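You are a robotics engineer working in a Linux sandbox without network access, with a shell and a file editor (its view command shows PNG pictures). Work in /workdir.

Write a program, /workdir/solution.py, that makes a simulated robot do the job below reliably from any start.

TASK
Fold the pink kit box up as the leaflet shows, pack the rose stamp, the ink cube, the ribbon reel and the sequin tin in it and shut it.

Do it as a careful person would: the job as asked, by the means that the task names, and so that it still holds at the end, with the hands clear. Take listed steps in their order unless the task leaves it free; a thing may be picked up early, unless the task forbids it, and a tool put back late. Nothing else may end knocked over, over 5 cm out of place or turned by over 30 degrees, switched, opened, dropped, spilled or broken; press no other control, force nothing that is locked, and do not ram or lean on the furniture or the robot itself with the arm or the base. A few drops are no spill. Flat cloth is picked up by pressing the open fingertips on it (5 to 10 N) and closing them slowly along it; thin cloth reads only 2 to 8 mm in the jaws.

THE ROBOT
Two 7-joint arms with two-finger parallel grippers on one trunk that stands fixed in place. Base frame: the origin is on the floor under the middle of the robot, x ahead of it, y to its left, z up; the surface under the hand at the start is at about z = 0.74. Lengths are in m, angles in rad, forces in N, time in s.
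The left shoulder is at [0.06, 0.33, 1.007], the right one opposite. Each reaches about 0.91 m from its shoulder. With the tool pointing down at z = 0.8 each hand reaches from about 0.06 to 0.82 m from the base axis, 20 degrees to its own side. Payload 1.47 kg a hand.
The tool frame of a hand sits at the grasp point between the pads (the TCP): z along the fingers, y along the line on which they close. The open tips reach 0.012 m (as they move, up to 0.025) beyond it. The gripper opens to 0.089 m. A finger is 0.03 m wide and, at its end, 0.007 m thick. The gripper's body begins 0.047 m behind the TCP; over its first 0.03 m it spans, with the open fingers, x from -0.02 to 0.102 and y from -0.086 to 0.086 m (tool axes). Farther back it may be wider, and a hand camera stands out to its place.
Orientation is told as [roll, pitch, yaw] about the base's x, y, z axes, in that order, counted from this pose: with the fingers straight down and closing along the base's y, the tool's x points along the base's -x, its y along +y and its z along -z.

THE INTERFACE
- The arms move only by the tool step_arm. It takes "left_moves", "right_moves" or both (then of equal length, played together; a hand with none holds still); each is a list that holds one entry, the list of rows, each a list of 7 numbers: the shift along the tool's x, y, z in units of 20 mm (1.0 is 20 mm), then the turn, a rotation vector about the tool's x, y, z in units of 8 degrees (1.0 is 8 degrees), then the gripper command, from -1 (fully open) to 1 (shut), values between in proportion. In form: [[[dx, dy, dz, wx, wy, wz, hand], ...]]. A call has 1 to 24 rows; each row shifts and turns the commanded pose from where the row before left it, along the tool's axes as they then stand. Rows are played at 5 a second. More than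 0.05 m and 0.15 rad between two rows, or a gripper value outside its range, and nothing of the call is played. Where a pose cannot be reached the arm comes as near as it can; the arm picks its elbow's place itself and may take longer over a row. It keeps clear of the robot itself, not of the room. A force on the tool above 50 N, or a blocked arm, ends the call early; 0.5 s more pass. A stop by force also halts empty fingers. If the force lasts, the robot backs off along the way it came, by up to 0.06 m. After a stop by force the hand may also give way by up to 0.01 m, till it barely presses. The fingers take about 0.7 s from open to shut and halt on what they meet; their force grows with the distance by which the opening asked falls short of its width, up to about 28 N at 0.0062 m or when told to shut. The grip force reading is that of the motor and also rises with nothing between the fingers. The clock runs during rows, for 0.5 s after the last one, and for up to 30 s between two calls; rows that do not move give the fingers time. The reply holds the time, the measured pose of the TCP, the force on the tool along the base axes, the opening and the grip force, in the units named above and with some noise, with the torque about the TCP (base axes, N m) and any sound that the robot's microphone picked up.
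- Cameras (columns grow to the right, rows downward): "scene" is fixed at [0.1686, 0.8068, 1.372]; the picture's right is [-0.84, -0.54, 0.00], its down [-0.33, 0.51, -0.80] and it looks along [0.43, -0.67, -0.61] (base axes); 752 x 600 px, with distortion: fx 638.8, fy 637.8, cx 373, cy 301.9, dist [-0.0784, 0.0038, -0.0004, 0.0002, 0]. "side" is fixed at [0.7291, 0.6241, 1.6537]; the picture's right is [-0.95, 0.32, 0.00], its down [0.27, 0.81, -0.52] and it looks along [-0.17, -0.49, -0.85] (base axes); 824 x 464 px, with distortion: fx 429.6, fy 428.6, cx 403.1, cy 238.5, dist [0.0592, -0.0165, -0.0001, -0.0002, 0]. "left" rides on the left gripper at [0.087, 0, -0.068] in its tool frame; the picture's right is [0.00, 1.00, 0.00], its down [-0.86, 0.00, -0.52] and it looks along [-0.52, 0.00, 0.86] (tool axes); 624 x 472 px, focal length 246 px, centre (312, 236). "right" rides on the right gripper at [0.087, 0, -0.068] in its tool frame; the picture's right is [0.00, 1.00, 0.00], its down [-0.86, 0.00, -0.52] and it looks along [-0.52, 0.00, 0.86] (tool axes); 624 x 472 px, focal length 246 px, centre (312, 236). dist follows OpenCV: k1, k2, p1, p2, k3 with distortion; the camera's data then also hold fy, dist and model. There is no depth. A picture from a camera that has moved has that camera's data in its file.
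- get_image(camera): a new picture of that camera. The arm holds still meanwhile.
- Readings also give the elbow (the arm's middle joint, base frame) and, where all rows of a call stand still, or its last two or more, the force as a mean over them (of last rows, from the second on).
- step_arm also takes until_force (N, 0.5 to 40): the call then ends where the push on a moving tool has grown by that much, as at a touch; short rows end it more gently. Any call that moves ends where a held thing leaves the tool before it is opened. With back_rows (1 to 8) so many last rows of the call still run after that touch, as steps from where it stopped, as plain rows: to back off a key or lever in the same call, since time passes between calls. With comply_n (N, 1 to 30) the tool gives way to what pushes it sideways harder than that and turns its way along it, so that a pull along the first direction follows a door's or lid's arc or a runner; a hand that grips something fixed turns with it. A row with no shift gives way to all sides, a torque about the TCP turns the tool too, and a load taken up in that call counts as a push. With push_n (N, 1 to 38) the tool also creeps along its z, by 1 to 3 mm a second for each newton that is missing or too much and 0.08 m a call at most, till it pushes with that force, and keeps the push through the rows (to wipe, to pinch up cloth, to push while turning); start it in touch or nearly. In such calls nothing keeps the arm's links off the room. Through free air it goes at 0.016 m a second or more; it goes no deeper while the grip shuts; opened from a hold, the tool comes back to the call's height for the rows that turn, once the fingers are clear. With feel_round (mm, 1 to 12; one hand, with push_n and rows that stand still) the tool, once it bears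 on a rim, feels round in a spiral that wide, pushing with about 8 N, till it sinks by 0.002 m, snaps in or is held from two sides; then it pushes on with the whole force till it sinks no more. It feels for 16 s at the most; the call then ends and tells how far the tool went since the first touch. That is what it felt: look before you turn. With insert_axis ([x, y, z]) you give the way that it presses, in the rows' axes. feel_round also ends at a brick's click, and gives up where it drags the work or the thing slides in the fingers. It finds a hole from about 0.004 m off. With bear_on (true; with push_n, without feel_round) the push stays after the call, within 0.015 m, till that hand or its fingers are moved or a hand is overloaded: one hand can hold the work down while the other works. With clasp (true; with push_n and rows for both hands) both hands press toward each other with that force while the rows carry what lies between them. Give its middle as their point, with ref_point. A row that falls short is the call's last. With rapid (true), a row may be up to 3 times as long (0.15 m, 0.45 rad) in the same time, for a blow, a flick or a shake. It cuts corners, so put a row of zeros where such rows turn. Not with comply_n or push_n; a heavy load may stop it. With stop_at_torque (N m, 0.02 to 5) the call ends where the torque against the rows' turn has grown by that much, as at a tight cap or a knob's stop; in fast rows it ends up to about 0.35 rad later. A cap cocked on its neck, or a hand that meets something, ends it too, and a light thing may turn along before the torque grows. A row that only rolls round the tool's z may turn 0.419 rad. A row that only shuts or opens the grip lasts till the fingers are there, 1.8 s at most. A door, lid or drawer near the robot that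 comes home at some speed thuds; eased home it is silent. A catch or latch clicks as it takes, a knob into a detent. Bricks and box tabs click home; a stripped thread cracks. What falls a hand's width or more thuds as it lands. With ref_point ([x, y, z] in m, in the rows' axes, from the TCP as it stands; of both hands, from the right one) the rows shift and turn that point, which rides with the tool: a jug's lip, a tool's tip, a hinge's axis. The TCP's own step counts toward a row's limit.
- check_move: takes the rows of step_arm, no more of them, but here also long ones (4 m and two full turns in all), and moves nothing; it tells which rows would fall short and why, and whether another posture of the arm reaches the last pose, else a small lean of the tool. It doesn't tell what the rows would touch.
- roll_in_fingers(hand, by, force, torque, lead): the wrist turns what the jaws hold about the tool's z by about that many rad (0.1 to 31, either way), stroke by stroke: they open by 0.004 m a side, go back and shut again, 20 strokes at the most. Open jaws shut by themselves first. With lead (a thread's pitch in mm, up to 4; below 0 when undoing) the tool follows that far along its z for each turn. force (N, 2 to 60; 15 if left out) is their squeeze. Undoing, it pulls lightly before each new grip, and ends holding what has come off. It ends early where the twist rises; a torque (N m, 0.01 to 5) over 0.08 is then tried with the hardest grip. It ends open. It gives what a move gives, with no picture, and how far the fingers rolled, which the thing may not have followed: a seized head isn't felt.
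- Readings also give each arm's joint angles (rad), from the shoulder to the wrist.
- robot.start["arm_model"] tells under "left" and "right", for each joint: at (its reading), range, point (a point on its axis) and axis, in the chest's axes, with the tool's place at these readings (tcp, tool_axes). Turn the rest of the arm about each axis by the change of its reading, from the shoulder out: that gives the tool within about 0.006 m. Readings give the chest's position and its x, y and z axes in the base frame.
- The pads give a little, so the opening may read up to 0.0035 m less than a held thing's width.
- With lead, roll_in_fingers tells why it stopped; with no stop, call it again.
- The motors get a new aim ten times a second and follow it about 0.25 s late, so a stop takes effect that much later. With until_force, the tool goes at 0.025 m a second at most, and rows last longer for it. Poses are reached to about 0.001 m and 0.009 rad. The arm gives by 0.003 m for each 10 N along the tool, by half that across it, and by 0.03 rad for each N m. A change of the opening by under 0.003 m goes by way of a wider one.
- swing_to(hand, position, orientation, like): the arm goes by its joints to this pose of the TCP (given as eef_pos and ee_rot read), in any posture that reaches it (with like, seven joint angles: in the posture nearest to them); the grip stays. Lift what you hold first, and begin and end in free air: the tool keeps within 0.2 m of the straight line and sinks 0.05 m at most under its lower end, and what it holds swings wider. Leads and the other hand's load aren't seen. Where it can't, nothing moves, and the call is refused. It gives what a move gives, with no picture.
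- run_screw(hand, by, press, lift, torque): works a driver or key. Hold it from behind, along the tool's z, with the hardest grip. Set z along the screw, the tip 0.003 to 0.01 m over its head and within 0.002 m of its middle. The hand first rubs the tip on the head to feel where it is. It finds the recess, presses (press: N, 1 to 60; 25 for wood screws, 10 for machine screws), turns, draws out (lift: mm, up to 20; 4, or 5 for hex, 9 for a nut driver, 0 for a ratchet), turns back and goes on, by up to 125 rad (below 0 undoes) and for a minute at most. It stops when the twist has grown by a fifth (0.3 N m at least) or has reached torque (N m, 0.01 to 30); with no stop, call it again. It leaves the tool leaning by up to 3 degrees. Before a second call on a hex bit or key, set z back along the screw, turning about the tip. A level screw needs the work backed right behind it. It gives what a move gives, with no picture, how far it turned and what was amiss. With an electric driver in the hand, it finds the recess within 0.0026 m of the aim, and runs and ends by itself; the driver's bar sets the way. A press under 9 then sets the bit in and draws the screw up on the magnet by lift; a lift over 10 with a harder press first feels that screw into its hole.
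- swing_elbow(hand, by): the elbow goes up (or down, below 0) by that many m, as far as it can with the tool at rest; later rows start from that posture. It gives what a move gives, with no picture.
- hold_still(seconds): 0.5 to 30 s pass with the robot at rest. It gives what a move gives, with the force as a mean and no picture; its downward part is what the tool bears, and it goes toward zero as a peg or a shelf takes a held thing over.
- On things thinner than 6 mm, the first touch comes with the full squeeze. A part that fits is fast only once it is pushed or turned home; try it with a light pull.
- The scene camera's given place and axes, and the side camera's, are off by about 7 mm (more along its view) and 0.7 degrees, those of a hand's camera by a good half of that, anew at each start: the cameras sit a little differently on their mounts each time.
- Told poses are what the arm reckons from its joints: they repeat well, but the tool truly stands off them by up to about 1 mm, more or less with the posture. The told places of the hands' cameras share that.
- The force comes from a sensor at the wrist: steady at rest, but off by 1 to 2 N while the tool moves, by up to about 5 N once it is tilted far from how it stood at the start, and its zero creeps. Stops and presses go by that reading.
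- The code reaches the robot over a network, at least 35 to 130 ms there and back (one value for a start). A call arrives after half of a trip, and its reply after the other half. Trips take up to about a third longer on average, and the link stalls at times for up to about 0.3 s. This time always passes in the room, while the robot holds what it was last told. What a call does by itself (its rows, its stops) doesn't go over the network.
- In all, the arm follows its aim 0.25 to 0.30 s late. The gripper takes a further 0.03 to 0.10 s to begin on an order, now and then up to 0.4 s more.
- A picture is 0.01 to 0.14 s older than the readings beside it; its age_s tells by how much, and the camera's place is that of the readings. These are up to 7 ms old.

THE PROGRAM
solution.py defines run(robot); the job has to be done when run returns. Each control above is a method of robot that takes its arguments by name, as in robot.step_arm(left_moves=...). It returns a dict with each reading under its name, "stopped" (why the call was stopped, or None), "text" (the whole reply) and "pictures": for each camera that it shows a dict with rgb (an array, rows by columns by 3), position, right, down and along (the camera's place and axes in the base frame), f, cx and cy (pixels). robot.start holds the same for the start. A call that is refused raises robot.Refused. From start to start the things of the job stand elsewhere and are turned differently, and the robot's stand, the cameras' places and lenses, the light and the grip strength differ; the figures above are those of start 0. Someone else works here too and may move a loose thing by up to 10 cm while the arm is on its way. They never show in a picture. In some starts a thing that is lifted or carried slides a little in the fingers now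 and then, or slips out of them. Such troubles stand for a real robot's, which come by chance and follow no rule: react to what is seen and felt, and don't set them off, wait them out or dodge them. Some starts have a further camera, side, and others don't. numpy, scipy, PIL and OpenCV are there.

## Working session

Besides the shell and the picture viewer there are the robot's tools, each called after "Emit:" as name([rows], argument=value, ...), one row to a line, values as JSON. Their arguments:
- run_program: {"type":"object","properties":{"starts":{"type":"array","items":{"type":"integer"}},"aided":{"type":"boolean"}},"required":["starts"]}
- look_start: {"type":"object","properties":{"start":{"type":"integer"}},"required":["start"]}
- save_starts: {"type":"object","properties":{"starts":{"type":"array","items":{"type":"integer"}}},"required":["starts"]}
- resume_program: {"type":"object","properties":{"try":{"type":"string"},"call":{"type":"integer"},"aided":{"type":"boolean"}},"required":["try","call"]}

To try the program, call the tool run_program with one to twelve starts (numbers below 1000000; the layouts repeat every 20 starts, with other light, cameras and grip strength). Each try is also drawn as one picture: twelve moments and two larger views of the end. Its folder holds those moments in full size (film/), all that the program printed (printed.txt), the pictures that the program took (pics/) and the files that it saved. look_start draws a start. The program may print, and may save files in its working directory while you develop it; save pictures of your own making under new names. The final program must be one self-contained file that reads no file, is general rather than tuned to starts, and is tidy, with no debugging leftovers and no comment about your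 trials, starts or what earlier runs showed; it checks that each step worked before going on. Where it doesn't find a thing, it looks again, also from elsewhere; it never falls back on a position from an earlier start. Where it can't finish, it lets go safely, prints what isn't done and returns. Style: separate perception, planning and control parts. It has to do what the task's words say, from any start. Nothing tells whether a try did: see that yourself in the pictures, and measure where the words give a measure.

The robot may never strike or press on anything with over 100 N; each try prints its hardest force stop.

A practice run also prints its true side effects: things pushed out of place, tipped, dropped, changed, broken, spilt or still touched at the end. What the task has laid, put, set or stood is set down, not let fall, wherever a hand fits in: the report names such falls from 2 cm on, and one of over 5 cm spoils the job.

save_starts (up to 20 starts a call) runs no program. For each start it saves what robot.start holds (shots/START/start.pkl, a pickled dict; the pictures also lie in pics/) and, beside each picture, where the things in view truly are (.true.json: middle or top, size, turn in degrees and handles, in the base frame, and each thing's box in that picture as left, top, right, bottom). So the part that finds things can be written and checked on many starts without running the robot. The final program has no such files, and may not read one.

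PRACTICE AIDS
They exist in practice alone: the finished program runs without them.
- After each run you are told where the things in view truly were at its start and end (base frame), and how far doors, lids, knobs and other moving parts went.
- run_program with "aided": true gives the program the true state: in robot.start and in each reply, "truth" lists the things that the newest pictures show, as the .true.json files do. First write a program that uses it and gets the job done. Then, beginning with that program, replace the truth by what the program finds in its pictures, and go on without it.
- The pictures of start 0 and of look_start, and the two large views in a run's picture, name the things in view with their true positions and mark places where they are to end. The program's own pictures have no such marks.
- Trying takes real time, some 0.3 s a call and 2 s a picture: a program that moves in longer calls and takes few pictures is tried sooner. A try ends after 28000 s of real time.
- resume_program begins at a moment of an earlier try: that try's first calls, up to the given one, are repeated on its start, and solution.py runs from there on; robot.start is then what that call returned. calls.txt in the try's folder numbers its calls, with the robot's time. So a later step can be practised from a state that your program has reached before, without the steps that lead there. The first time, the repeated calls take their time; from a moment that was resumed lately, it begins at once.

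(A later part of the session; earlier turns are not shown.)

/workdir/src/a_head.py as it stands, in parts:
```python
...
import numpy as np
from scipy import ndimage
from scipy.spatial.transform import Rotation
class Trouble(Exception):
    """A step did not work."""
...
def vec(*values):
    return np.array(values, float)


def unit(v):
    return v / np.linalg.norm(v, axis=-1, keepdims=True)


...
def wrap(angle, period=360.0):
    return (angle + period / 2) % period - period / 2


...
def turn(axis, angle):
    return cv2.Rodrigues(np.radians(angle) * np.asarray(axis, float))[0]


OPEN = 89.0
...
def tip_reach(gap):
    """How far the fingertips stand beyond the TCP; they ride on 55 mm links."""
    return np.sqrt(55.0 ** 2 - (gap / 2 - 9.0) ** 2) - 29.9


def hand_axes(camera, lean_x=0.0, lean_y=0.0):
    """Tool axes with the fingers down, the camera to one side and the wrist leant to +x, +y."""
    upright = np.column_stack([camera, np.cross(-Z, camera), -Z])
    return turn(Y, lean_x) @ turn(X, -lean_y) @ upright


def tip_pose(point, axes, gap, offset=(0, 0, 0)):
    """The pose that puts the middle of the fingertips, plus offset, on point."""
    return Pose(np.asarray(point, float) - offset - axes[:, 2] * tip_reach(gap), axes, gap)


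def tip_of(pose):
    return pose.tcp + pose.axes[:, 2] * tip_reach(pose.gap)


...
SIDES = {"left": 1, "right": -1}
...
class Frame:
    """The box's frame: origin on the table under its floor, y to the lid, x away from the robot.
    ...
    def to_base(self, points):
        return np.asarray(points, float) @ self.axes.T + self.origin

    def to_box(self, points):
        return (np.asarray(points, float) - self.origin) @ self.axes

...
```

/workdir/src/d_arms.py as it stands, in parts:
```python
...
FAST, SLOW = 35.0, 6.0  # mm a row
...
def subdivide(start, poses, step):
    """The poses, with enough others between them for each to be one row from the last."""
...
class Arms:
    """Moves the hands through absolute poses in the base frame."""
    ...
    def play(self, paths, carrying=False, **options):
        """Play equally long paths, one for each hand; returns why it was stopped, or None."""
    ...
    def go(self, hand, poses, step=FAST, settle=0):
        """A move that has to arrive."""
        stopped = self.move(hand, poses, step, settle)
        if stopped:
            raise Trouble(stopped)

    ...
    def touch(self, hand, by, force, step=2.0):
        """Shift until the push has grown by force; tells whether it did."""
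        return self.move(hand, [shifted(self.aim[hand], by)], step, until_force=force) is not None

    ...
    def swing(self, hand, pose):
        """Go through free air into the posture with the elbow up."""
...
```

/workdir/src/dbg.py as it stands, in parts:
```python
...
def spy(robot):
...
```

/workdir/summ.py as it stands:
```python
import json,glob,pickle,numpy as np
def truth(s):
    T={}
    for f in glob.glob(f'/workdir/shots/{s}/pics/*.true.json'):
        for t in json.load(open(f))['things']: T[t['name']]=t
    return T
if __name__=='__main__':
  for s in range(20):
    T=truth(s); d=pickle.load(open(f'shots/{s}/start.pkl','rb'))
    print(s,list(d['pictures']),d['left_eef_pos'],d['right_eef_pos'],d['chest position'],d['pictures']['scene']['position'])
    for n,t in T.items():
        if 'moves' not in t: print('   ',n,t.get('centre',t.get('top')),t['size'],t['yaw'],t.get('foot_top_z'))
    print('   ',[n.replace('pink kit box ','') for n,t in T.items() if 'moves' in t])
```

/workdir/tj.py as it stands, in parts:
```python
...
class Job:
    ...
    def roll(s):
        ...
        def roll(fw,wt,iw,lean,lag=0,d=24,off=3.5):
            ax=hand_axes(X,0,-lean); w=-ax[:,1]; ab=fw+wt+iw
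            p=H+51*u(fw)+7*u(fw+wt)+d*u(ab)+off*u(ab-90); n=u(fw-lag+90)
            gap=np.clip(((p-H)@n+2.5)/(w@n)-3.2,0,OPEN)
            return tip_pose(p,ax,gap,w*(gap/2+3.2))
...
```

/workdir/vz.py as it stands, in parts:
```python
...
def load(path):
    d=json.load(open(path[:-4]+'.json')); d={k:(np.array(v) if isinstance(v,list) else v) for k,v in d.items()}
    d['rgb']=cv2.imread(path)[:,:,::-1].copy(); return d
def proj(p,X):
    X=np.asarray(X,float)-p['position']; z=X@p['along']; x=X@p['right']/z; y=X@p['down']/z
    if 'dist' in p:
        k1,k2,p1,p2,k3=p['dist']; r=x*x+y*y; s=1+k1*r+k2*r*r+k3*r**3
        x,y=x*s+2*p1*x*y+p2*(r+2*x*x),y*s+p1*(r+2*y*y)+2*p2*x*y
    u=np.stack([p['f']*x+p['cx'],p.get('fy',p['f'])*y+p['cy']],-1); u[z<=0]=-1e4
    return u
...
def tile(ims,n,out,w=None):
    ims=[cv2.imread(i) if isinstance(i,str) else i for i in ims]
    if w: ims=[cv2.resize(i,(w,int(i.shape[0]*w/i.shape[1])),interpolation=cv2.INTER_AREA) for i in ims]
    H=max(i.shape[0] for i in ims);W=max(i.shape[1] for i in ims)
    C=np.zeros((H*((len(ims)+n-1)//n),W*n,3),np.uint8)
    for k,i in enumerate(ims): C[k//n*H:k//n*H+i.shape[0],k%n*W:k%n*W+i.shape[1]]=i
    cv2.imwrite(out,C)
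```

```bash
cd /workdir && cat > src/b_model.py <<'E'
def hand_boxes(gap):
    """The hand as boxes (low and high corner, tool axes): fingers, knuckles, body and, last, the camera."""
    pad, tip = gap / 2, tip_reach(gap)
    half = [((-15, pad, tip - 12), (15, pad + 7, tip)),
            ((-15, pad, tip - 30), (15, pad + 12, tip - 12)),
            ((-16, pad, tip - 42), (16, pad + 20, tip - 30)),
            ((-18, pad, tip - 52), (18, pad + 27, tip - 42)),
            ((-20, min(pad, 25), -80), (20, pad + 43, tip - 52))]
    other = [((lo[0], -hi[1], lo[2]), (hi[0], -lo[1], hi[2])) for lo, hi in half]
    body = [((-38, -52, -300), (38, 52, -47)), ((-58, -30, -125), (-38, 30, -80)), ((38, -25, -105), (116, 25, -55))]
    return np.array(half + other + body, float)


# =============================================================================
# The blank and the things to pack
# =============================================================================

CARD = 3.0
ACROSS = {-1: "near", 1: "far"}
ALONG = {-1: "front", 1: "back"}

Panel = namedtuple("Panel", "parent hinge out outline")


def cut_blank():
    """Each panel as it lies flat in the box's frame, with the crease that joins it to its parent."""
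    panels = {}

    def add(name, parent, hinge, out, outline, both_halves=False):
        outline = np.array(outline, float)
        if both_halves:
            outline = np.vstack([outline, outline[::-1] * (-1, 1)])
        if cv2.contourArea(outline.astype(np.float32), oriented=True) < 0:
            outline = outline[::-1]
        panels[name] = Panel(parent, hinge + CARD / 2 * Z, out, outline)

    add("floor", None, 0 * Y, Y, [(84, -89), (84, 89)], True)
    add("front wall", "floor", -89 * Y, -Y, [(85.5, -89), (85.5, -140)], True)
    add("wall top", "front wall", -140 * Y, -Y, [(81, -140), (81, -147)], True)
    add("inner wall", "wall top", -147 * Y, -Y, [(81, -147), (79, -196)], True)
    add("back wall", "floor", 89 * Y, Y, [(84, 89), (84, 140)], True)
    add("lid", "back wall", 140 * Y, Y, [(80, 140), (80, 308)], True)
    add("flap", "lid", 308 * Y, Y, [(75, 308), (63, 351)], True)
    for x, across in ACROSS.items():
        add(f"{across} tab", "inner wall", -196 * Y, -Y, np.multiply([(30, -196), (63, -196), (62, -199), (31, -199)], (x, 1)))
        add(f"{across} side", "floor", 84 * x * X, x * X, np.multiply([(84, -86), (136, -86), (136, 86), (84, 86)], (x, 1)))
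        wing = [(80, 145), (103, 157), (117, 173), (123, 191), (123, 284), (80, 298)]
        add(f"{across} wing", "lid", 80 * x * X, x * X, np.multiply(wing, (x, 1)))
        for y, along in ALONG.items():
            ear = [(88, 86), (134, 86), (134, 125), (124, 145), (88, 145)]
            add(f"{across} {along} ear", f"{across} side", 86 * y * Y, y * Y, np.multiply(ear, (x, y)))
    return panels


PANELS = cut_blank()


class Shape:
    """The blank with its creases bent by the given angles."""

    def __init__(self, angles):
        self.angles = angles
        self.placing = {None: (np.eye(3), 0 * Z)}
        for name, panel in PANELS.items():
            axes, shift = self.placing[panel.parent]
            bend = turn(np.cross(panel.out, Z), angles.get(name, 0.0))
            self.placing[name] = (axes @ bend, shift + axes @ (panel.hinge - bend @ panel.hinge))

    def bent(self, angles):
        return Shape({**self.angles, **angles})

    def place(self, name, flat, depth=CARD / 2):
        axes, shift = self.placing[name]
        return flat @ axes[:, :2].T + depth * axes[:, 2] + shift

    def surface(self, spacing):
        """Points spread over all panels."""
        points = []
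        for name, panel in PANELS.items():
            rim = rim_of(panel.outline, spacing, 0)[0]
            middle = rim.mean(axis=0)
            rings = np.arange(1, 0, -spacing / np.abs(rim - middle).max())
            points += [self.place(name, middle + ring * (rim - middle))[::round(1 / ring)] for ring in rings]
        return np.vstack(points)

    def first_hit(self, eye, points):
        """At what fraction of the way from the eye to each point the line of sight meets card."""
        first = np.full(len(points), np.inf)
        for name, panel in PANELS.items():
            axes, shift = self.placing[name]
            start, ways = (eye - shift) @ axes, (points - eye) @ axes
            share = (CARD * (start[2] > CARD / 2) - start[2]) / (ways[:, 2] + 1e-9)
            offsets = (start[:2] + share[:, None] * ways[:, :2])[:, None] - panel.outline
            inward = (np.roll(panel.outline, -1, axis=0) - panel.outline)[:, ::-1] * (-1, 1)
            met = (share > 0) & ((offsets * inward).sum(axis=2) >= 0).all(axis=1)
            first[met] = np.minimum(first, share)[met]
        return first

    def edges(self, names, eye, spacing):
        """Points on the rims of the panels' faces toward the eye, with the ways along and off the rim."""
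        parts = []
        for name in names:
            axes, shift = self.placing[name]
            points, along = rim_of(PANELS[name].outline, spacing, 3)
            face = CARD * ((eye - shift) @ axes[:, 2] > CARD / 2)
            parts.append([self.place(name, points, face), along @ axes[:, :2].T, (along[:, ::-1] * (1, -1)) @ axes[:, :2].T])
        return np.concatenate(parts, axis=1)


def rim_of(outline, spacing, margin):
    """Points along an outline that keep a margin from its corners, and its direction at each."""
    points, along = [], []
    for a, b in zip(outline, np.roll(outline, -1, axis=0)):
        length = np.linalg.norm(b - a)
        for distance in np.linspace(margin, length - margin, max(0, int((length - 2 * margin) // spacing) + 1)):
            points.append(a + distance * (b - a) / length)
            along.append((b - a) / length)
    return np.array(points), np.array(along)


E
cat > src/c_view.py <<'E'
# =============================================================================
# Perception: pictures
# =============================================================================

CARD_COLOUR = np.exp([0.30, 0.0, 0.06])
PINK = np.float32([0.63, -1.0, 0.37])  # reads zero on grey and on wood
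IS_CARD = 0.11  # pink over brightness


def white_balance(picture):
    """Gains that give the card, the largest pink thing in sight, its own colour."""
    pixels = cv2.blur(picture["rgb"].astype(np.float32) + 1, (5, 5)).reshape(-1, 3)
    red, green, blue = pixels.T
    card = pixels[(red * blue > 1.3 * green ** 2) & (red > 1.1 * blue) & (red > 60) & (red < 250)]
    if len(card) < 300:
        return np.ones(3)
    return CARD_COLOUR / np.median(card / card[:, 1:2], axis=0)


class View:
    """A picture with its camera's place. mount corrects that: a shift and a turn in the camera's axes."""

    def __init__(self, camera, picture, gains, mount, hands):
        self.camera, self.mount, self.hands = camera, mount, hands
        self.told_eye = 1000 * np.asarray(picture["position"], float)
        self.told_axes = np.column_stack([picture[name] for name in ("right", "down", "along")])
        self.focal = vec(picture["f"], picture.get("fy", picture["f"]))
        self.centre = vec(picture["cx"], picture["cy"]) - 0.5
        self.radial = np.asarray(picture.get("dist", (0, 0)))[:2]
        self.rgb = cv2.GaussianBlur((picture["rgb"] * gains).astype(np.float32) + 1, (0, 0), 0.7)

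    @property
    def eye(self):
        return self.told_eye + self.told_axes @ self.mount[:3]

    def project(self, points):
        local = (points - self.eye) @ self.told_axes @ turn(self.mount[3:], 1.0)
        flat = np.where(local[..., 2:] > 1, local[..., :2], 9.0) / np.maximum(local[..., 2:], 1)
        square = np.minimum((flat ** 2).sum(axis=-1, keepdims=True), 1.5)
        return flat * (1 + self.radial[0] * square + self.radial[1] * square ** 2) * self.focal + self.centre

    def colours(self, pixels):
        return cv2.remap(self.rgb, pixels.astype(np.float32), None, cv2.INTER_LINEAR, borderMode=cv2.BORDER_REPLICATE)

    def shows(self, points):
        """Which points lie in the picture with neither hand in the way."""
        pixels = self.project(points)
        shown = ((pixels > 4) & (pixels < vec(*self.rgb.shape[1::-1]) - 5)).all(axis=-1)
        for hand, pose in self.hands.items():
            start = (self.eye - pose.tcp) @ pose.axes
            ways = (points[shown] - self.eye) @ pose.axes + 1e-9
            clear = np.ones(len(ways), bool)
            for low, high in hand_boxes(pose.gap)[:-1 if hand == self.camera else None]:
                a, b = (low - 4 - start) / ways, (high + 4 - start) / ways
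                clear &= np.minimum(a, b).max(axis=1).clip(0) > np.maximum(a, b).min(axis=1).clip(None, 1)
            shown[shown] = clear
        return shown

    def from_above(self, points):
        """The colours at a grid of points, and which of them are really seen."""
        return self.colours(self.project(points)), self.shows(points)


def pinkness(colours):
    return colours @ PINK / (colours.mean(axis=-1) + 5)


def grid(low, high, cell, z):
    """Points on a level, x down the rows and y along the columns."""
    return np.stack(np.meshgrid(np.arange(low[0], high[0], cell), np.arange(low[1], high[1], cell), z, indexing="ij"), -1)[:, :, 0]


# =============================================================================
# Perception: the box
# =============================================================================

WORKSPACE = vec(100, -760), vec(1060, 760)


def search_box(views, shape, table):
    """The frame, to some mm, in which most of the shape falls on pink."""
    cell, reach = 6.0, 64
    points = shape.surface(12)
    levels = np.round(points[:, 2] / 20) * 20
    votes = {}
    for level in np.unique(levels):
        seen = [view.from_above(grid(*WORKSPACE, cell, table + max(level, CARD))) for view in views]
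        vote = sum(np.where(pinkness(colours) > IS_CARD, 1.0, -1.0) * shown for colours, shown in seen)
        votes[level] = np.pad(vote / np.maximum(sum(shown for _, shown in seen), 1), reach).astype(np.float32)
    best = []
    for yaw in np.arange(-180.0, 180.0, 2.5):
        cells = np.round(points @ turn(Z, yaw).T / cell).astype(int)[:, :2] + reach
        score = 0
        for level, vote in votes.items():
            stencil = np.zeros((2 * reach + 1,) * 2, np.float32)
            np.add.at(stencil, tuple(cells[levels == level].T), 1)
            score = score + cv2.matchTemplate(vote, stencil, cv2.TM_CCORR)
        best.append((score.max(), yaw, np.unravel_index(score.argmax(), score.shape)))
    _, yaw, at = max(best)
    return Frame([*(WORKSPACE[0] + cell * np.array(at)), table], wrap(yaw, 180), 1 if -90 <= yaw < 90 else -1)


def visible_edges(view, frame, shape, names, spacing):
    """The panels' edge points in sight: where, their pixels, the picture's way off the card, and if card lies there too."""
    eye = frame.to_box(view.eye)
    points, along, off = shape.edges(names, eye, spacing)
    pixels, ahead, beside = (view.project(frame.to_base(p)) for p in (points, points + along, points + off))
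    normals = unit((ahead - pixels)[:, ::-1] * (1, -1) + 1e-9)
    scale = ((beside - pixels) * normals).sum(axis=1, keepdims=True)
    normals, scale = normals * np.sign(scale), np.abs(scale).clip(0.01)
    seen = (scale[:, 0] > 0.15) & view.shows(frame.to_base(points)) & (shape.first_hit(eye, points - off) > 0.99)
    on_card = np.isfinite(np.minimum(*(shape.first_hit(eye, points + off * step / scale) for step in (1.5, 4))))
    return points[seen], pixels[seen], normals[seen], on_card[seen]


def pink_profiles(view, pixels, normals, steps):
    colours = view.colours(pixels[:, None] + steps[:, None] * normals[:, None])
    return colours @ PINK, pinkness(colours)


def match_outline(view, frame, shape, firm, reach):
    """Pair outline points that lie on the table or on firm panels with the nearby pixels where the pink ends."""
    parts = []
    for names, highest in (([name for name in PANELS if name not in firm], 2 * CARD), (["floor", *firm], np.inf)):
        points, pixels, normals, on_card = visible_edges(view, frame, shape, names, 6)
        parts.append(np.hstack([points, pixels, normals])[~on_card & (points[:, 2] < highest)])
    points, pixels, normals = np.hsplit(np.vstack(parts), [3, 5])
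    if not len(points):
        return points, pixels, normals, 0
    steps = np.arange(-reach - 3, reach + 3.1, 0.5)
    pink, share = pink_profiles(view, pixels, normals, steps)
    inside, outside, fall = pink[:, :-12], pink[:, 12:], pink[:, 4:-8] - pink[:, 8:-4]
    ends = (share[:, :-12] > IS_CARD) & (outside < 0.5 * inside)
    peak = (fall * ends).argmax(axis=1)[:, None]
    weights = (fall - 0.5 * np.take_along_axis(fall, peak, 1)).clip(1e-6) * (np.abs(np.arange(fall.shape[1]) - peak) < 6)
    found = pixels + normals * (weights @ steps[6:-6] / weights.sum(axis=1))[:, None]
    good = ends.any(axis=1)
    return points[good], found[good], normals[good], len(points)


MOUNT_DOUBT = vec(4, 4, 5, 0.4, 0.4, 0.4)


def fit_box(views, frame, shape, firm=(), mounts=()):
    """Refine the frame, and the given camera mounts, on the outline; also returns the share of it that fits."""
    told = np.ravel(mounts)

    def moved(change):
        for mount, values in zip(mounts, change[3:].reshape(-1, 6)):
            mount[:] = values
        return Frame(frame.origin + change[:3] * (X + Y), frame.yaw + change[2], frame.lid_side)

    def misses(change):
        trial = moved(change)
        return np.concatenate([((view.project(trial.to_base(points)) - found) * normals).sum(axis=1)
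                               for view, (points, found, normals, _) in zip(views, matches)])

    def costs(change):
        miss = misses(change)
        doubt = np.r_[10, 10, 3, np.tile(MOUNT_DOUBT / 3, len(mounts))]
        return np.r_[miss / (1 + (miss / tolerance) ** 2) ** 0.4, change / doubt]

    change = np.r_[0, 0, 0, told]
    for reach, tolerance in ((16, 5), (8, 2), (4, 1), (3, 0.7)):
        matches = [match_outline(view, moved(change), shape, firm, reach) for view in views]
        change = optimize.least_squares(costs, change).x
    fitting = np.sum(np.abs(misses(change)) < 2.0)
    return moved(change), fitting / max(sum(match[3] for match in matches), 40)


def edge_support(views, frame, shape, names):
    """How clearly the pink falls off along the panels' cut edges in the pictures, from 0 to 1."""
    total, count = 0.0, 8
    for view in views:
        points, pixels, normals, _ = visible_edges(view, frame, shape, names, 5)
        if len(points):
            pink, share = pink_profiles(view, pixels, normals, vec(-2.5, -1.0, 1.0))
            fall = (pink[:, 1] - pink[:, 2]) / pink.max(axis=1).clip(1)
            total += (fall.clip(0, 1) * (share[:, 0] > IS_CARD)).sum()
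            count += len(points)
    return total / count


E
sed -i 's/^from scipy import ndimage$/from scipy import ndimage, optimize/' src/a_head.py
cat > P.py <<'E'
# dev: load the perception parts
import glob,pickle,json,time,sys
src=''.join(open(f'/workdir/src/{n}').read() for n in sorted(__import__('os').listdir('/workdir/src')) if n[0] in 'abc' or n.startswith(('d_','e_')))
exec(compile(src,'src','exec'))
from vz import load,tile
from summ import truth
np.set_printoptions(precision=2,suppress=True,linewidth=200)
def start_views(s,cams=('left','right')):
    st=pickle.load(open(f'/workdir/shots/{s}/start.pkl','rb'))
    class R: start=st
    A=Arms(R); hands={h:A.pose(h) for h in SIDES}
    return [View(c,st['pictures'][c],white_balance(st['pictures'][c]),np.zeros(6),hands) for c in cams if c in st['pictures']]
E
python3 -c "
from P import *
for s in range(20):
    V=start_views(s); b=truth(s)['pink kit box']; t=time.time()
    f=search_box(V,Shape({}),740.); t1=time.time()
    g,q=fit_box(V,f,Shape({}),mounts=[v.mount for v in V])
    print(s,f.origin[:2]-np.array(b['centre'][:2])*1000,wrap(f.yaw-b['yaw'],180),f.lid_side,g.origin[:2]-np.array(b['centre'][:2])*1000,round(wrap(g.yaw-b['yaw'],180),1),round(q,2),V[0].mount,f'{t1-t:.1f} {time.time()-t1:.1f}')
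"
```

```text
0 [ 2. -4.] 1.0 1 [ 3.02 -4.05] 0.1 0.98 [ 0.1   1.18  2.85 -0.19  0.09  0.1 ] 0.3 0.2
1 [-4.  0.] 2.0 1 [-0.87  0.27] 0.5 0.97 [ 2.14  1.32  3.46 -0.18  0.39 -0.1 ] 0.2 0.2
2 [1. 2.] 1.0 1 [ 0.71 -0.83] 0.4 0.95 [-2.24 -0.63  1.42  0.03 -0.04  0.08] 0.2 0.2
3 [-6. -2.] -2.0 1 [ 0.33 -1.6 ] -0.2 0.95 [-1.24  1.23 -9.06 -0.   -0.17 -0.05] 0.2 0.2
4 [-1.  4.] 1.0 1 [-1.59  0.16] -0.0 0.9 [-0.91  2.65  3.81 -0.33  0.13 -0.16] 0.2 0.3
5 [7. 3.] 0.0 1 [1.59 2.31] 0.4 0.89 [ 1.63 -1.49  1.49  0.13  0.02  0.02] 0.2 0.2
6 [-5.  8.] 0.0 1 [-0.88  1.08] 0.2 0.94 [-1.29  3.13 -0.24 -0.36 -0.09 -0.04] 0.2 0.2
7 [3. 0.] -0.5 1 [ 3.21 -3.2 ] -0.3 0.97 [-0.27 -3.68 -2.9   0.03  0.02  0.22] 0.2 0.2
8 [3. 4.] 2.0 1 [-0.63 -2.09] -0.1 0.94 [-0.99  1.07 -0.64 -0.27 -0.08  0.13] 0.2 0.2
9 [-1. -1.] -0.5 1 [ 3.77 -1.25] -0.1 0.96 [-0.68 -1.81 -5.31  0.03 -0.16  0.12] 0.2 0.2
10 [-3.  0.] -0.5 1 [-3.31 -0.76] 0.1 0.95 [-1.4  -1.47  0.02  0.01  0.11 -0.11] 0.2 0.2
11 [2. 2.] 1.0 1 [ 1.89 -0.13] -0.0 0.96 [-0.28 -0.61 -1.24 -0.18  0.05  0.2 ] 0.3 0.2
12 [7. 3.] 0.0 1 [4.78 3.33] -0.3 0.97 [ 0.33  0.65  8.47  0.05  0.29 -0.2 ] 0.3 0.2
13 [-2.  1.] 1.0 1 [1.4  0.15] 0.0 0.96 [ 0.85  0.73 -0.55  0.03  0.1   0.08] 0.2 0.2
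14 [1. 2.] 0.0 1 [ 2.1  -4.09] -0.2 0.97 [-0.26  0.08 -3.75 -0.13  0.04  0.09] 0.2 0.2
15 [5. 1.] 2.0 1 [6.   0.76] 0.6 0.9 [-0.02  1.45  2.34 -0.06  0.03 -0.36] 0.2 0.3
16 [3. 3.] 0.5 1 [-1.53  0.28] -0.2 0.93 [ 1.05 -1.12 -1.88 -0.03  0.    0.18] 0.2 0.2
17 [ 1. -1.] -1.0 -1 [5.13 1.5 ] -0.4 0.97 [ 1.15  2.25 -1.1  -0.26  0.18  0.1 ] 0.3 0.2
18 [2. 7.] -0.5 1 [2.46 1.87] 0.1 0.95 [ 0.8  -2.04 -1.5   0.14  0.13  0.1 ] 0.3 0.2
19 [ 2. -1.] -1.0 1 [ 5.22 -2.19] -0.4 0.95 [ 0.9   2.22 -7.36 -0.36 -0.16 -0.06] 0.2 0.2
```

```bash
cd /workdir && cat > src/c_zz.py <<'E'
def yellowness(colours):
    return np.log(colours[..., 1] / colours[..., 2])


def is_wood(colours):
    return (np.abs(yellowness(colours) - 0.3) < 0.17) & (np.abs(pinkness(colours)) < 0.06)


def find_table_edge(views, table):
    """The table's near edge as x at y = 0 and its slope."""
    points, found = grid((120, -500), (680, 500), 2.0, table), []
    for view in views:
        colours, shown = view.from_above(points)
        wood = is_wood(colours) & shown
        floor = ~wood & shown & (pinkness(colours) < IS_CARD)
        before = ndimage.minimum_filter1d(floor, 11, axis=0, origin=5)
        after = ndimage.minimum_filter1d(wood, 7, axis=0, origin=-3)
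        found.append(points[1:][before[:-1] & after[1:]])
    found = np.vstack(found)
    if len(found) < 40:
        raise Trouble("the table's edge is not in sight")
    line = stats.siegelslopes(found[:, 0] - 1, found[:, 1])
    return line.intercept, line.slope


E
sed -i 's/^from scipy import ndimage, optimize$/from scipy import ndimage, optimize, stats/' src/a_head.py
cat > mk.sh <<'E'
cd /workdir; cat src/a_head.py src/b_*.py src/c_*.py src/d_arms.py src/dbg.py "$@" > solution.py; python3 -c "import solution"; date
E
cat > s1.py <<'E'
import pickle
def run(robot):
    A=Arms(spy(robot)); pics=robot.start['pictures']; gains={c:white_balance(p) for c,p in pics.items()}; mounts={c:np.zeros(6) for c in pics}; log=[]
    def view(c,p=None):
        if p is None: p=robot.get_image(camera=c)['pictures'][c]
        hands={h:A.pose(h) for h in SIDES}; log.append((c,p,{h:tuple(v) for h,v in hands.items()})); return View(c,p,gains[c],mounts[c],hands)
    V=[view(c,pics[c]) for c in SIDES]; f=search_box(V,Shape({}),740.); e,sl=find_table_edge(V,740.)
    goal=Frame([e+95,-45*f.lid_side,740],0,f.lid_side); L,F=('left','right')[::f.lid_side]
    P=lambda h,a,z: goal.pose(tip_pose([0,280 if h==L else -150,z],hand_axes(turn(Z,a if h==L else -a)@X),OPEN))
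    def both(a,z):
        ps={h:subdivide(A.aim[h],[P(h,a,z)],FAST) for h in SIDES}; n=max(map(len,ps.values()))+3
        r=A.play({h:p+[p[-1]]*(n-len(p)) for h,p in ps.items()})
        if r: print(r)
    for h in (L,F): A.swing(h,P(h,-150,170))
    V=[]
    for a,z in ((-150,170),(-30,170),(90,170),(90,100)):
        both(a,z); V+=[view(h) for h in SIDES]
    view('scene')
    g,q=fit_box(V,f,Shape({}))
    A.go(F,[g.pose(tip_pose([-30,-40,z],hand_axes(-Y),0)) for z in (100,15)],settle=1); A.touch(F,-25*Z,3); z=tip_of(A.pose(F))[2]-3
    g.origin[2]=z; g,q=fit_box(V,g,Shape({}),mounts=[mounts[h] for h in SIDES])
    print('edge',round(e),round(sl,3),'z',round(z,1),'box',g.origin[:2].round(1),round(g.yaw,2),round(q,2),A.reading['left_elbow'],A.reading['right_elbow'])
    pickle.dump((log,z),open('views.pkl','wb'))
E
python3 -c "
from P import *
print([tuple(np.round(find_table_edge(start_views(s),740.),2).tolist()) for s in range(20)])"; bash mk.sh s1.py
```

```text
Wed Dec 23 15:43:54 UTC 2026Traceback (most recent call last):
  File "<string>", line 3, in <module>
    print([tuple(np.round(find_table_edge(start_views(s),740.),2).tolist()) for s in range(20)])
                          ~~~~~~~~~~~~~~~^^^^^^^^^^^^^^^^^^^^^
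  File "src", line 442, in find_table_edge
P.Trouble: the table's edge is not in sight
```

Emit:
run_program(starts=[25,28,29,30,37])

```text
start 25: the program ran to its end; ended at 23 s after 17 calls; force stops 0; side effects: kit box is still touched; picture: runs/043_start25/film.png
truly, at the start (base frame, m): pink kit box middle [0.435, -0.121, 0.741], turned -25.0 degrees; rose stamp middle [0.609, -0.454, 0.751], turned 131.0 degrees; pink kit box inside top [0.435, -0.119, 0.743], turned -25.0 degrees; ink cube middle [0.354, 0.136, 0.75], turned 129.0 degrees; ribbon reel middle [0.752, -0.273, 0.75], turned -61.0 degrees; sequin tin middle [0.516, 0.325, 0.751], turned -57.0 degrees; pink kit box left lid wing middle [0.439, 0.128, 0.741], turned to 0.0 degrees (shut 90.0, open 0.0); pink kit box lid middle [0.528, 0.083, 0.741], turned to 0.0 degrees (shut 90.0, open 0.0); pink kit box left back ear middle [0.383, 0.029, 0.741], turned to 0.0 degrees (shut 90.0, open 0.0); pink kit box back wall middle [0.482, -0.016, 0.741], turned to -0.0 degrees (shut 90.0, open 0.0); pink kit box lid flap middle [0.571, 0.179, 0.741], turned to 0.0 degrees (shut 90.0, open 0.0); pink kit box front wall middle [0.387, -0.225, 0.741], turned to -0.0 degrees (shut 90.0, open 0.0); pink kit box right front ear middle [0.487, -0.271, 0.741], turned to -0.0 degrees (shut 90.0, open 0.0); pink kit box wall top middle [0.375, -0.251, 0.741], turned to -0.0 degrees (shut 90.0, open 0.0); pink kit box inner wall middle [0.363, -0.277, 0.741], turned to 0.0 degrees (shut 90.0, open 0.0); pink kit box right lid wing middle [0.62, 0.045, 0.741], turned to 0.0 degrees (shut 90.0, open 0.0)
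truly, at the end (base frame, m): pink kit box middle [0.435, -0.121, 0.741], turned -25.0 degrees; rose stamp middle [0.609, -0.454, 0.751], turned 131.0 degrees; pink kit box inside top [0.435, -0.119, 0.743], turned -25.0 degrees; ink cube middle [0.354, 0.136, 0.75], turned 129.0 degrees; ribbon reel middle [0.752, -0.273, 0.75], turned -61.0 degrees; sequin tin middle [0.516, 0.325, 0.751], turned -57.0 degrees; pink kit box left side middle [0.335, -0.075, 0.742], turned to 0.0 degrees (shut 90.0, open 0.0); pink kit box front wall middle [0.387, -0.225, 0.742], turned to 0.0 degrees (shut 90.0, open 0.0); pink kit box left front ear middle [0.287, -0.18, 0.742], turned to 0.0 degrees (shut 90.0, open 0.0); pink kit box wall top middle [0.375, -0.251, 0.742], turned to -0.0 degrees (shut 90.0, open 0.0); pink kit box inner wall middle [0.363, -0.277, 0.742], turned to -0.0 degrees (shut 90.0, open 0.0); pink kit box right side middle [0.535, -0.166, 0.741], turned to 0.0 degrees (shut 90.0, open 0.0); pink kit box back wall middle [0.482, -0.016, 0.741], turned to 0.0 degrees (shut 90.0, open 0.0); pink kit box left lid wing middle [0.439, 0.128, 0.742], turned to 0.0 degrees (shut 90.0, open 0.0); pink kit box right front ear middle [0.487, -0.271, 0.741], turned to -0.0 degrees (shut 90.0, open 0.0); pink kit box left back ear middle [0.383, 0.029, 0.742], turned to 0.0 degrees (shut 90.0, open 0.0)
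truly, parts that move: pink kit box left lid wing turns from 90 (shut) to 0 (open) degrees: 0 at the start, 0 to 0 on the way, 0 at the end; pink kit box lid turns from 90 (shut) to 0 (open) degrees: 0 at the start, 0 to 0 on the way, 0 at the end; pink kit box left back ear turns from 90 (shut) to 0 (open) degrees: 0 at the start, 0 to 0 on the way, 0 at the end; pink kit box back wall turns from 90 (shut) to 0 (open) degrees: -0 at the start, -0 to -0 on the way, 0 at the end; pink kit box lid flap turns from 90 (shut) to 0 (open) degrees: 0 at the start, 0 to 0 on the way, 0 at the end; pink kit box front wall turns from 90 (shut) to 0 (open) degrees: -0 at the start, -0 to -0 on the way, 0 at the end; pink kit box right front ear turns from 90 (shut) to 0 (open) degrees: -0 at the start, -0 to -0 on the way, -0 at the end; pink kit box wall top turns from 90 (shut) to 0 (open) degrees: -0 at the start, -0 to -0 on the way, -0 at the end
edge 299 0.0 z 739.5 box [ 434.1 -121.1] -24.75 0.91 [0.0329, 0.281, 1.299] [0.1562, -0.3199, 1.2879]

start 28: the program crashed; ended at 0 s after 0 calls; force stops 0; side effects: none; picture: runs/043_start28/film.png
truly, at the start (base frame, m): pink kit box middle [0.475, -0.056, 0.741], turned -7.0 degrees; rose stamp middle [0.708, -0.248, 0.751], turned 102.0 degrees; pink kit box inside top [0.476, -0.054, 0.743], turned -7.0 degrees; ink cube middle [0.623, 0.3, 0.75], turned -83.0 degrees; ribbon reel middle [0.424, -0.424, 0.75], turned -178.0 degrees; sequin tin middle [0.642, 0.032, 0.751], turned 65.0 degrees; pink kit box inner wall middle [0.454, -0.227, 0.741], turned to 0.0 degrees (shut 90.0, open 0.0); pink kit box wall top middle [0.458, -0.199, 0.741], turned to -0.0 degrees (shut 90.0, open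 0.0); pink kit box front wall middle [0.461, -0.17, 0.741], turned to -0.0 degrees (shut 90.0, open 0.0); pink kit box left lid wing middle [0.405, 0.182, 0.741], turned to 0.0 degrees (shut 90.0, open 0.0); pink kit box lid middle [0.503, 0.166, 0.741], turned to 0.0 degrees (shut 90.0, open 0.0); pink kit box right front ear middle [0.57, -0.184, 0.741], turned to -0.0 degrees (shut 90.0, open 0.0); pink kit box left back ear middle [0.381, 0.071, 0.741], turned to 0.0 degrees (shut 90.0, open 0.0); pink kit box back wall middle [0.49, 0.058, 0.741], turned to -0.0 degrees (shut 90.0, open 0.0); pink kit box left front ear middle [0.353, -0.157, 0.741], turned to -0.0 degrees (shut 90.0, open 0.0); pink kit box lid flap middle [0.516, 0.271, 0.741], turned to 0.0 degrees (shut 90.0, open 0.0)
truly, at the end (base frame, m): pink kit box middle [0.475, -0.056, 0.741], turned -7.0 degrees; rose stamp middle [0.708, -0.248, 0.751], turned 102.0 degrees; pink kit box inside top [0.476, -0.054, 0.743], turned -7.0 degrees; ink cube middle [0.623, 0.3, 0.75], turned -83.0 degrees; ribbon reel middle [0.424, -0.424, 0.75], turned -178.0 degrees; sequin tin middle [0.642, 0.032, 0.751], turned 65.0 degrees; pink kit box inner wall middle [0.454, -0.227, 0.741], turned to 0.0 degrees (shut 90.0, open 0.0); pink kit box wall top middle [0.458, -0.199, 0.741], turned to -0.0 degrees (shut 90.0, open 0.0); pink kit box front wall middle [0.461, -0.17, 0.741], turned to -0.0 degrees (shut 90.0, open 0.0); pink kit box left lid wing middle [0.405, 0.182, 0.741], turned to 0.0 degrees (shut 90.0, open 0.0); pink kit box lid middle [0.503, 0.166, 0.741], turned to 0.0 degrees (shut 90.0, open 0.0); pink kit box right front ear middle [0.57, -0.184, 0.741], turned to -0.0 degrees (shut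 90.0, open 0.0); pink kit box left back ear middle [0.381, 0.071, 0.741], turned to 0.0 degrees (shut 90.0, open 0.0); pink kit box back wall middle [0.49, 0.058, 0.741], turned to -0.0 degrees (shut 90.0, open 0.0); pink kit box left front ear middle [0.353, -0.157, 0.741], turned to -0.0 degrees (shut 90.0, open 0.0); pink kit box lid flap middle [0.516, 0.271, 0.741], turned to 0.0 degrees (shut 90.0, open 0.0)
truly, parts that move: pink kit box inner wall turns from 90 (shut) to 0 (open) degrees: 0 at the start, 0 to 0 on the way, 0 at the end; pink kit box wall top turns from 90 (shut) to 0 (open) degrees: -0 at the start, -0 to -0 on the way, -0 at the end; pink kit box front wall turns from 90 (shut) to 0 (open) degrees: -0 at the start, -0 to -0 on the way, -0 at the end; pink kit box left lid wing turns from 90 (shut) to 0 (open) degrees: 0 at the start, 0 to 0 on the way, 0 at the end; pink kit box lid turns from 90 (shut) to 0 (open) degrees: 0 at the start, 0 to 0 on the way, 0 at the end; pink kit box right front ear turns from 90 (shut) to 0 (open) degrees: -0 at the start, -0 to -0 on the way, -0 at the end; pink kit box left back ear turns from 90 (shut) to 0 (open) degrees: 0 at the start, 0 to 0 on the way, 0 at the end; pink kit box back wall turns from 90 (shut) to 0 (open) degrees: -0 at the start, -0 to -0 on the way, -0 at the end
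Traceback (most recent call last):
  File "solution.py", line 624, in run
    V=[view(c,pics[c]) for c in SIDES]; f=search_box(V,Shape({}),740.); e,sl=find_table_edge(V,740.)
                                                                             ~~~~~~~~~~~~~~~^^^^^^^^
  File "solution.py", line 442, in find_table_edge
    raise Trouble("the table's edge is not in sight")
<run_path>.Trouble: the table's edge is not in sight

start 29: the program ran to its end; ended at 24 s after 17 calls; force stops 0; side effects: kit box is still touched; picture: runs/043_start29/film.png
truly, at the start (base frame, m): pink kit box middle [0.509, 0.027, 0.741], turned -7.0 degrees; rose stamp middle [0.813, -0.184, 0.751], turned 125.0 degrees; pink kit box inside top [0.509, 0.029, 0.743], turned -7.0 degrees; ink cube middle [0.491, 0.424, 0.75], turned 20.0 degrees; ribbon reel middle [0.661, -0.372, 0.75], turned -18.0 degrees; sequin tin middle [0.56, 0.439, 0.751], turned -154.0 degrees; pink kit box inner wall middle [0.488, -0.144, 0.741], turned to -0.0 degrees (shut 90.0, open 0.0); pink kit box wall top middle [0.492, -0.116, 0.741], turned to -0.0 degrees (shut 90.0, open 0.0); pink kit box front wall middle [0.495, -0.087, 0.741], turned to -0.0 degrees (shut 90.0, open 0.0); pink kit box left front ear middle [0.386, -0.074, 0.741], turned to -0.0 degrees (shut 90.0, open 0.0); pink kit box left lid wing middle [0.438, 0.265, 0.741], turned to 0.0 degrees (shut 90.0, open 0.0); pink kit box lid middle [0.537, 0.25, 0.741], turned to 0.0 degrees (shut 90.0, open 0.0); pink kit box left back ear middle [0.415, 0.154, 0.741], turned to 0.0 degrees (shut 90.0, open 0.0); pink kit box right front ear middle [0.604, -0.101, 0.741], turned to -0.0 degrees (shut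 90.0, open 0.0); pink kit box back wall middle [0.523, 0.141, 0.741], turned to -0.0 degrees (shut 90.0, open 0.0); pink kit box lid flap middle [0.55, 0.354, 0.741], turned to 0.0 degrees (shut 90.0, open 0.0)
truly, at the end (base frame, m): pink kit box middle [0.509, 0.027, 0.741], turned -7.0 degrees; rose stamp middle [0.813, -0.184, 0.751], turned 125.0 degrees; pink kit box inside top [0.509, 0.029, 0.743], turned -7.0 degrees; ink cube middle [0.491, 0.424, 0.75], turned 20.0 degrees; ribbon reel middle [0.661, -0.372, 0.75], turned -18.0 degrees; sequin tin middle [0.56, 0.439, 0.751], turned -154.0 degrees; pink kit box front wall middle [0.495, -0.087, 0.742], turned to 0.0 degrees (shut 90.0, open 0.0); pink kit box left side middle [0.4, 0.04, 0.741], turned to 0.0 degrees (shut 90.0, open 0.0); pink kit box left front ear middle [0.386, -0.074, 0.742], turned to 0.0 degrees (shut 90.0, open 0.0); pink kit box wall top middle [0.492, -0.116, 0.742], turned to -0.0 degrees (shut 90.0, open 0.0); pink kit box lid middle [0.537, 0.25, 0.741], turned to -0.0 degrees (shut 90.0, open 0.0); pink kit box left lid wing middle [0.438, 0.265, 0.741], turned to 0.0 degrees (shut 90.0, open 0.0); pink kit box inner wall middle [0.488, -0.144, 0.742], turned to -0.0 degrees (shut 90.0, open 0.0); pink kit box back wall middle [0.523, 0.141, 0.741], turned to 0.0 degrees (shut 90.0, open 0.0); pink kit box right side middle [0.618, 0.014, 0.741], turned to 0.0 degrees (shut 90.0, open 0.0); pink kit box left back ear middle [0.415, 0.154, 0.742], turned to 0.0 degrees (shut 90.0, open 0.0)
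truly, parts that move: pink kit box inner wall turns from 90 (shut) to 0 (open) degrees: -0 at the start, -0 to -0 on the way, -0 at the end; pink kit box wall top turns from 90 (shut) to 0 (open) degrees: -0 at the start, -0 to -0 on the way, -0 at the end; pink kit box front wall turns from 90 (shut) to 0 (open) degrees: -0 at the start, -0 to -0 on the way, 0 at the end; pink kit box left front ear turns from 90 (shut) to 0 (open) degrees: -0 at the start, -0 to -0 on the way, 0 at the end; pink kit box left lid wing turns from 90 (shut) to 0 (open) degrees: 0 at the start, 0 to 0 on the way, 0 at the end; pink kit box lid turns from 90 (shut) to 0 (open) degrees: 0 at the start, 0 to 0 on the way, -0 at the end; pink kit box left back ear turns from 90 (shut) to 0 (open) degrees: 0 at the start, 0 to 0 on the way, 0 at the end; pink kit box right front ear turns from 90 (shut) to 0 (open) degrees: -0 at the start, -0 to -0 on the way, -0 at the end
edge 395 0.012 z 739.3 box [508.6  26.2] -7.19 0.87 [0.1321, 0.315, 1.2961] [0.211, -0.2301, 1.243]

start 30: the program ran to its end; ended at 22 s after 17 calls; force stops 0; side effects: kit box is still touched; picture: runs/043_start30/film.png
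truly, at the start (base frame, m): pink kit box middle [0.601, -0.088, 0.741], turned 13.0 degrees; rose stamp middle [0.845, -0.311, 0.751], turned 9.0 degrees; pink kit box inside top [0.601, -0.086, 0.743], turned 13.0 degrees; ink cube middle [0.471, 0.322, 0.75], turned 133.0 degrees; ribbon reel middle [0.562, -0.433, 0.75], turned 44.0 degrees; sequin tin middle [0.797, 0.29, 0.751], turned -170.0 degrees; pink kit box left lid wing middle [0.453, 0.111, 0.741], turned to 0.0 degrees (shut 90.0, open 0.0); pink kit box left front ear middle [0.52, -0.225, 0.741], turned to -0.0 degrees (shut 90.0, open 0.0); pink kit box lid flap middle [0.527, 0.233, 0.741], turned to 0.0 degrees (shut 90.0, open 0.0); pink kit box lid middle [0.55, 0.13, 0.741], turned to 0.0 degrees (shut 90.0, open 0.0); pink kit box left side middle [0.494, -0.113, 0.741], turned to 0.0 degrees (shut 90.0, open 0.0); pink kit box wall top middle [0.634, -0.228, 0.741], turned to -0.0 degrees (shut 90.0, open 0.0); pink kit box front wall middle [0.627, -0.2, 0.741], turned to -0.0 degrees (shut 90.0, open 0.0); pink kit box inner wall middle [0.64, -0.256, 0.741], turned to -0.0 degrees (shut 90.0, open 0.0); pink kit box left back ear middle [0.469, -0.001, 0.741], turned to 0.0 degrees (shut 90.0, open 0.0); pink kit box back wall middle [0.575, 0.024, 0.741], turned to -0.0 degrees (shut 90.0, open 0.0)
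truly, at the end (base frame, m): pink kit box middle [0.601, -0.088, 0.741], turned 13.0 degrees; rose stamp middle [0.845, -0.311, 0.751], turned 9.0 degrees; pink kit box inside top [0.601, -0.086, 0.743], turned 13.0 degrees; ink cube middle [0.471, 0.322, 0.75], turned 133.0 degrees; sequin tin middle [0.797, 0.29, 0.751], turned -170.0 degrees; pink kit box front wall middle [0.627, -0.2, 0.742], turned to 0.0 degrees (shut 90.0, open 0.0); pink kit box left side middle [0.494, -0.113, 0.742], turned to 0.0 degrees (shut 90.0, open 0.0); pink kit box wall top middle [0.634, -0.228, 0.742], turned to -0.0 degrees (shut 90.0, open 0.0); pink kit box left front ear middle [0.521, -0.225, 0.742], turned to 0.0 degrees (shut 90.0, open 0.0); pink kit box lid flap middle [0.527, 0.233, 0.741], turned to 0.0 degrees (shut 90.0, open 0.0); pink kit box inner wall middle [0.64, -0.256, 0.742], turned to -0.0 degrees (shut 90.0, open 0.0); pink kit box right side middle [0.708, -0.063, 0.741], turned to 0.0 degrees (shut 90.0, open 0.0); pink kit box right front ear middle [0.734, -0.175, 0.742], turned to 0.0 degrees (shut 90.0, open 0.0); pink kit box back wall middle [0.575, 0.024, 0.741], turned to 0.0 degrees (shut 90.0, open 0.0); pink kit box lid middle [0.55, 0.13, 0.742], turned to -0.0 degrees (shut 90.0, open 0.0); pink kit box left lid wing middle [0.453, 0.111, 0.741], turned to 0.0 degrees (shut 90.0, open 0.0)
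truly, parts that move: pink kit box left lid wing turns from 90 (shut) to 0 (open) degrees: 0 at the start, 0 to 0 on the way, 0 at the end; pink kit box left front ear turns from 90 (shut) to 0 (open) degrees: -0 at the start, -0 to -0 on the way, 0 at the end; pink kit box lid flap turns from 90 (shut) to 0 (open) degrees: 0 at the start, 0 to 0 on the way, 0 at the end; pink kit box lid turns from 90 (shut) to 0 (open) degrees: 0 at the start, 0 to 0 on the way, -0 at the end; pink kit box left side turns from 90 (shut) to 0 (open) degrees: 0 at the start, 0 to 0 on the way, 0 at the end; pink kit box wall top turns from 90 (shut) to 0 (open) degrees: -0 at the start, -0 to -0 on the way, -0 at the end; pink kit box front wall turns from 90 (shut) to 0 (open) degrees: -0 at the start, -0 to -0 on the way, 0 at the end; pink kit box inner wall turns from 90 (shut) to 0 (open) degrees: -0 at the start, -0 to -0 on the way, -0 at the end
edge 397 0.0 z 739.7 box [601.4 -87.6] 13.16 0.92 [0.1329, 0.3141, 1.2949] [0.251, -0.2639, 1.226]

start 37: the program ran to its end; ended at 22 s after 17 calls; force stops 0; side effects: kit box is still touched; picture: runs/043_start37/film.png
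truly, at the start (base frame, m): pink kit box middle [0.567, -0.015, 0.741], turned -174.0 degrees; rose stamp middle [0.541, -0.428, 0.751], turned 18.0 degrees; pink kit box inside top [0.568, -0.017, 0.743], turned -174.0 degrees; ink cube middle [0.54, 0.239, 0.75], turned 62.0 degrees; ribbon reel middle [0.455, -0.435, 0.75], turned -65.0 degrees; sequin tin middle [0.557, 0.35, 0.751], turned -29.0 degrees; pink kit box right front ear middle [0.447, 0.088, 0.741], turned to -0.0 degrees (shut 90.0, open 0.0); pink kit box inner wall middle [0.55, 0.156, 0.741], turned to 0.0 degrees (shut 90.0, open 0.0); pink kit box wall top middle [0.553, 0.128, 0.741], turned to -0.0 degrees (shut 90.0, open 0.0); pink kit box front wall middle [0.556, 0.099, 0.741], turned to -0.0 degrees (shut 90.0, open 0.0); pink kit box right side middle [0.458, -0.026, 0.741], turned to 0.0 degrees (shut 90.0, open 0.0); pink kit box right lid wing middle [0.492, -0.252, 0.741], turned to 0.0 degrees (shut 90.0, open 0.0); pink kit box left front ear middle [0.664, 0.111, 0.741], turned to -0.0 degrees (shut 90.0, open 0.0); pink kit box lid flap middle [0.601, -0.342, 0.741], turned to 0.0 degrees (shut 90.0, open 0.0); pink kit box lid middle [0.591, -0.238, 0.741], turned to 0.0 degrees (shut 90.0, open 0.0); pink kit box right back ear middle [0.47, -0.14, 0.741], turned to 0.0 degrees (shut 90.0, open 0.0)
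truly, at the end (base frame, m): pink kit box middle [0.568, -0.015, 0.741], turned -174.0 degrees; rose stamp middle [0.541, -0.428, 0.751], turned 18.0 degrees; pink kit box inside top [0.568, -0.017, 0.743], turned -174.0 degrees; ink cube middle [0.54, 0.239, 0.75], turned 62.0 degrees; sequin tin middle [0.557, 0.35, 0.751], turned -29.0 degrees; pink kit box front wall middle [0.556, 0.099, 0.742], turned to 0.0 degrees (shut 90.0, open 0.0); pink kit box right side middle [0.459, -0.026, 0.742], turned to 0.0 degrees (shut 90.0, open 0.0); pink kit box wall top middle [0.553, 0.128, 0.742], turned to -0.0 degrees (shut 90.0, open 0.0); pink kit box right front ear middle [0.447, 0.088, 0.742], turned to 0.0 degrees (shut 90.0, open 0.0); pink kit box right lid wing middle [0.492, -0.252, 0.741], turned to 0.0 degrees (shut 90.0, open 0.0); pink kit box inner wall middle [0.55, 0.156, 0.742], turned to -0.0 degrees (shut 90.0, open 0.0); pink kit box left side middle [0.677, -0.004, 0.741], turned to 0.0 degrees (shut 90.0, open 0.0); pink kit box right back ear middle [0.471, -0.14, 0.742], turned to 0.0 degrees (shut 90.0, open 0.0); pink kit box back wall middle [0.579, -0.129, 0.741], turned to 0.0 degrees (shut 90.0, open 0.0); pink kit box left front ear middle [0.665, 0.111, 0.741], turned to 0.0 degrees (shut 90.0, open 0.0); pink kit box lid middle [0.591, -0.238, 0.741], turned to -0.0 degrees (shut 90.0, open 0.0)
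truly, parts that move: pink kit box right front ear turns from 90 (shut) to 0 (open) degrees: -0 at the start, -0 to -0 on the way, 0 at the end; pink kit box inner wall turns from 90 (shut) to 0 (open) degrees: 0 at the start, 0 to 0 on the way, -0 at the end; pink kit box wall top turns from 90 (shut) to 0 (open) degrees: -0 at the start, -0 to -0 on the way, -0 at the end; pink kit box front wall turns from 90 (shut) to 0 (open) degrees: -0 at the start, -0 to -0 on the way, 0 at the end; pink kit box right side turns from 90 (shut) to 0 (open) degrees: 0 at the start, 0 to 0 on the way, 0 at the end; pink kit box right lid wing turns from 90 (shut) to 0 (open) degrees: 0 at the start, 0 to 0 on the way, 0 at the end; pink kit box left front ear turns from 90 (shut) to 0 (open) degrees: -0 at the start, -0 to -0 on the way, 0 at the end; pink kit box lid flap turns from 90 (shut) to 0 (open) degrees: 0 at the start, 0 to 0 on the way, 0 at the end
edge 347 0.0 z 740.1 box [568.3 -15.3] 5.97 0.94 [0.2581, 0.2541, 1.2159] [0.0891, -0.3151, 1.303]
```

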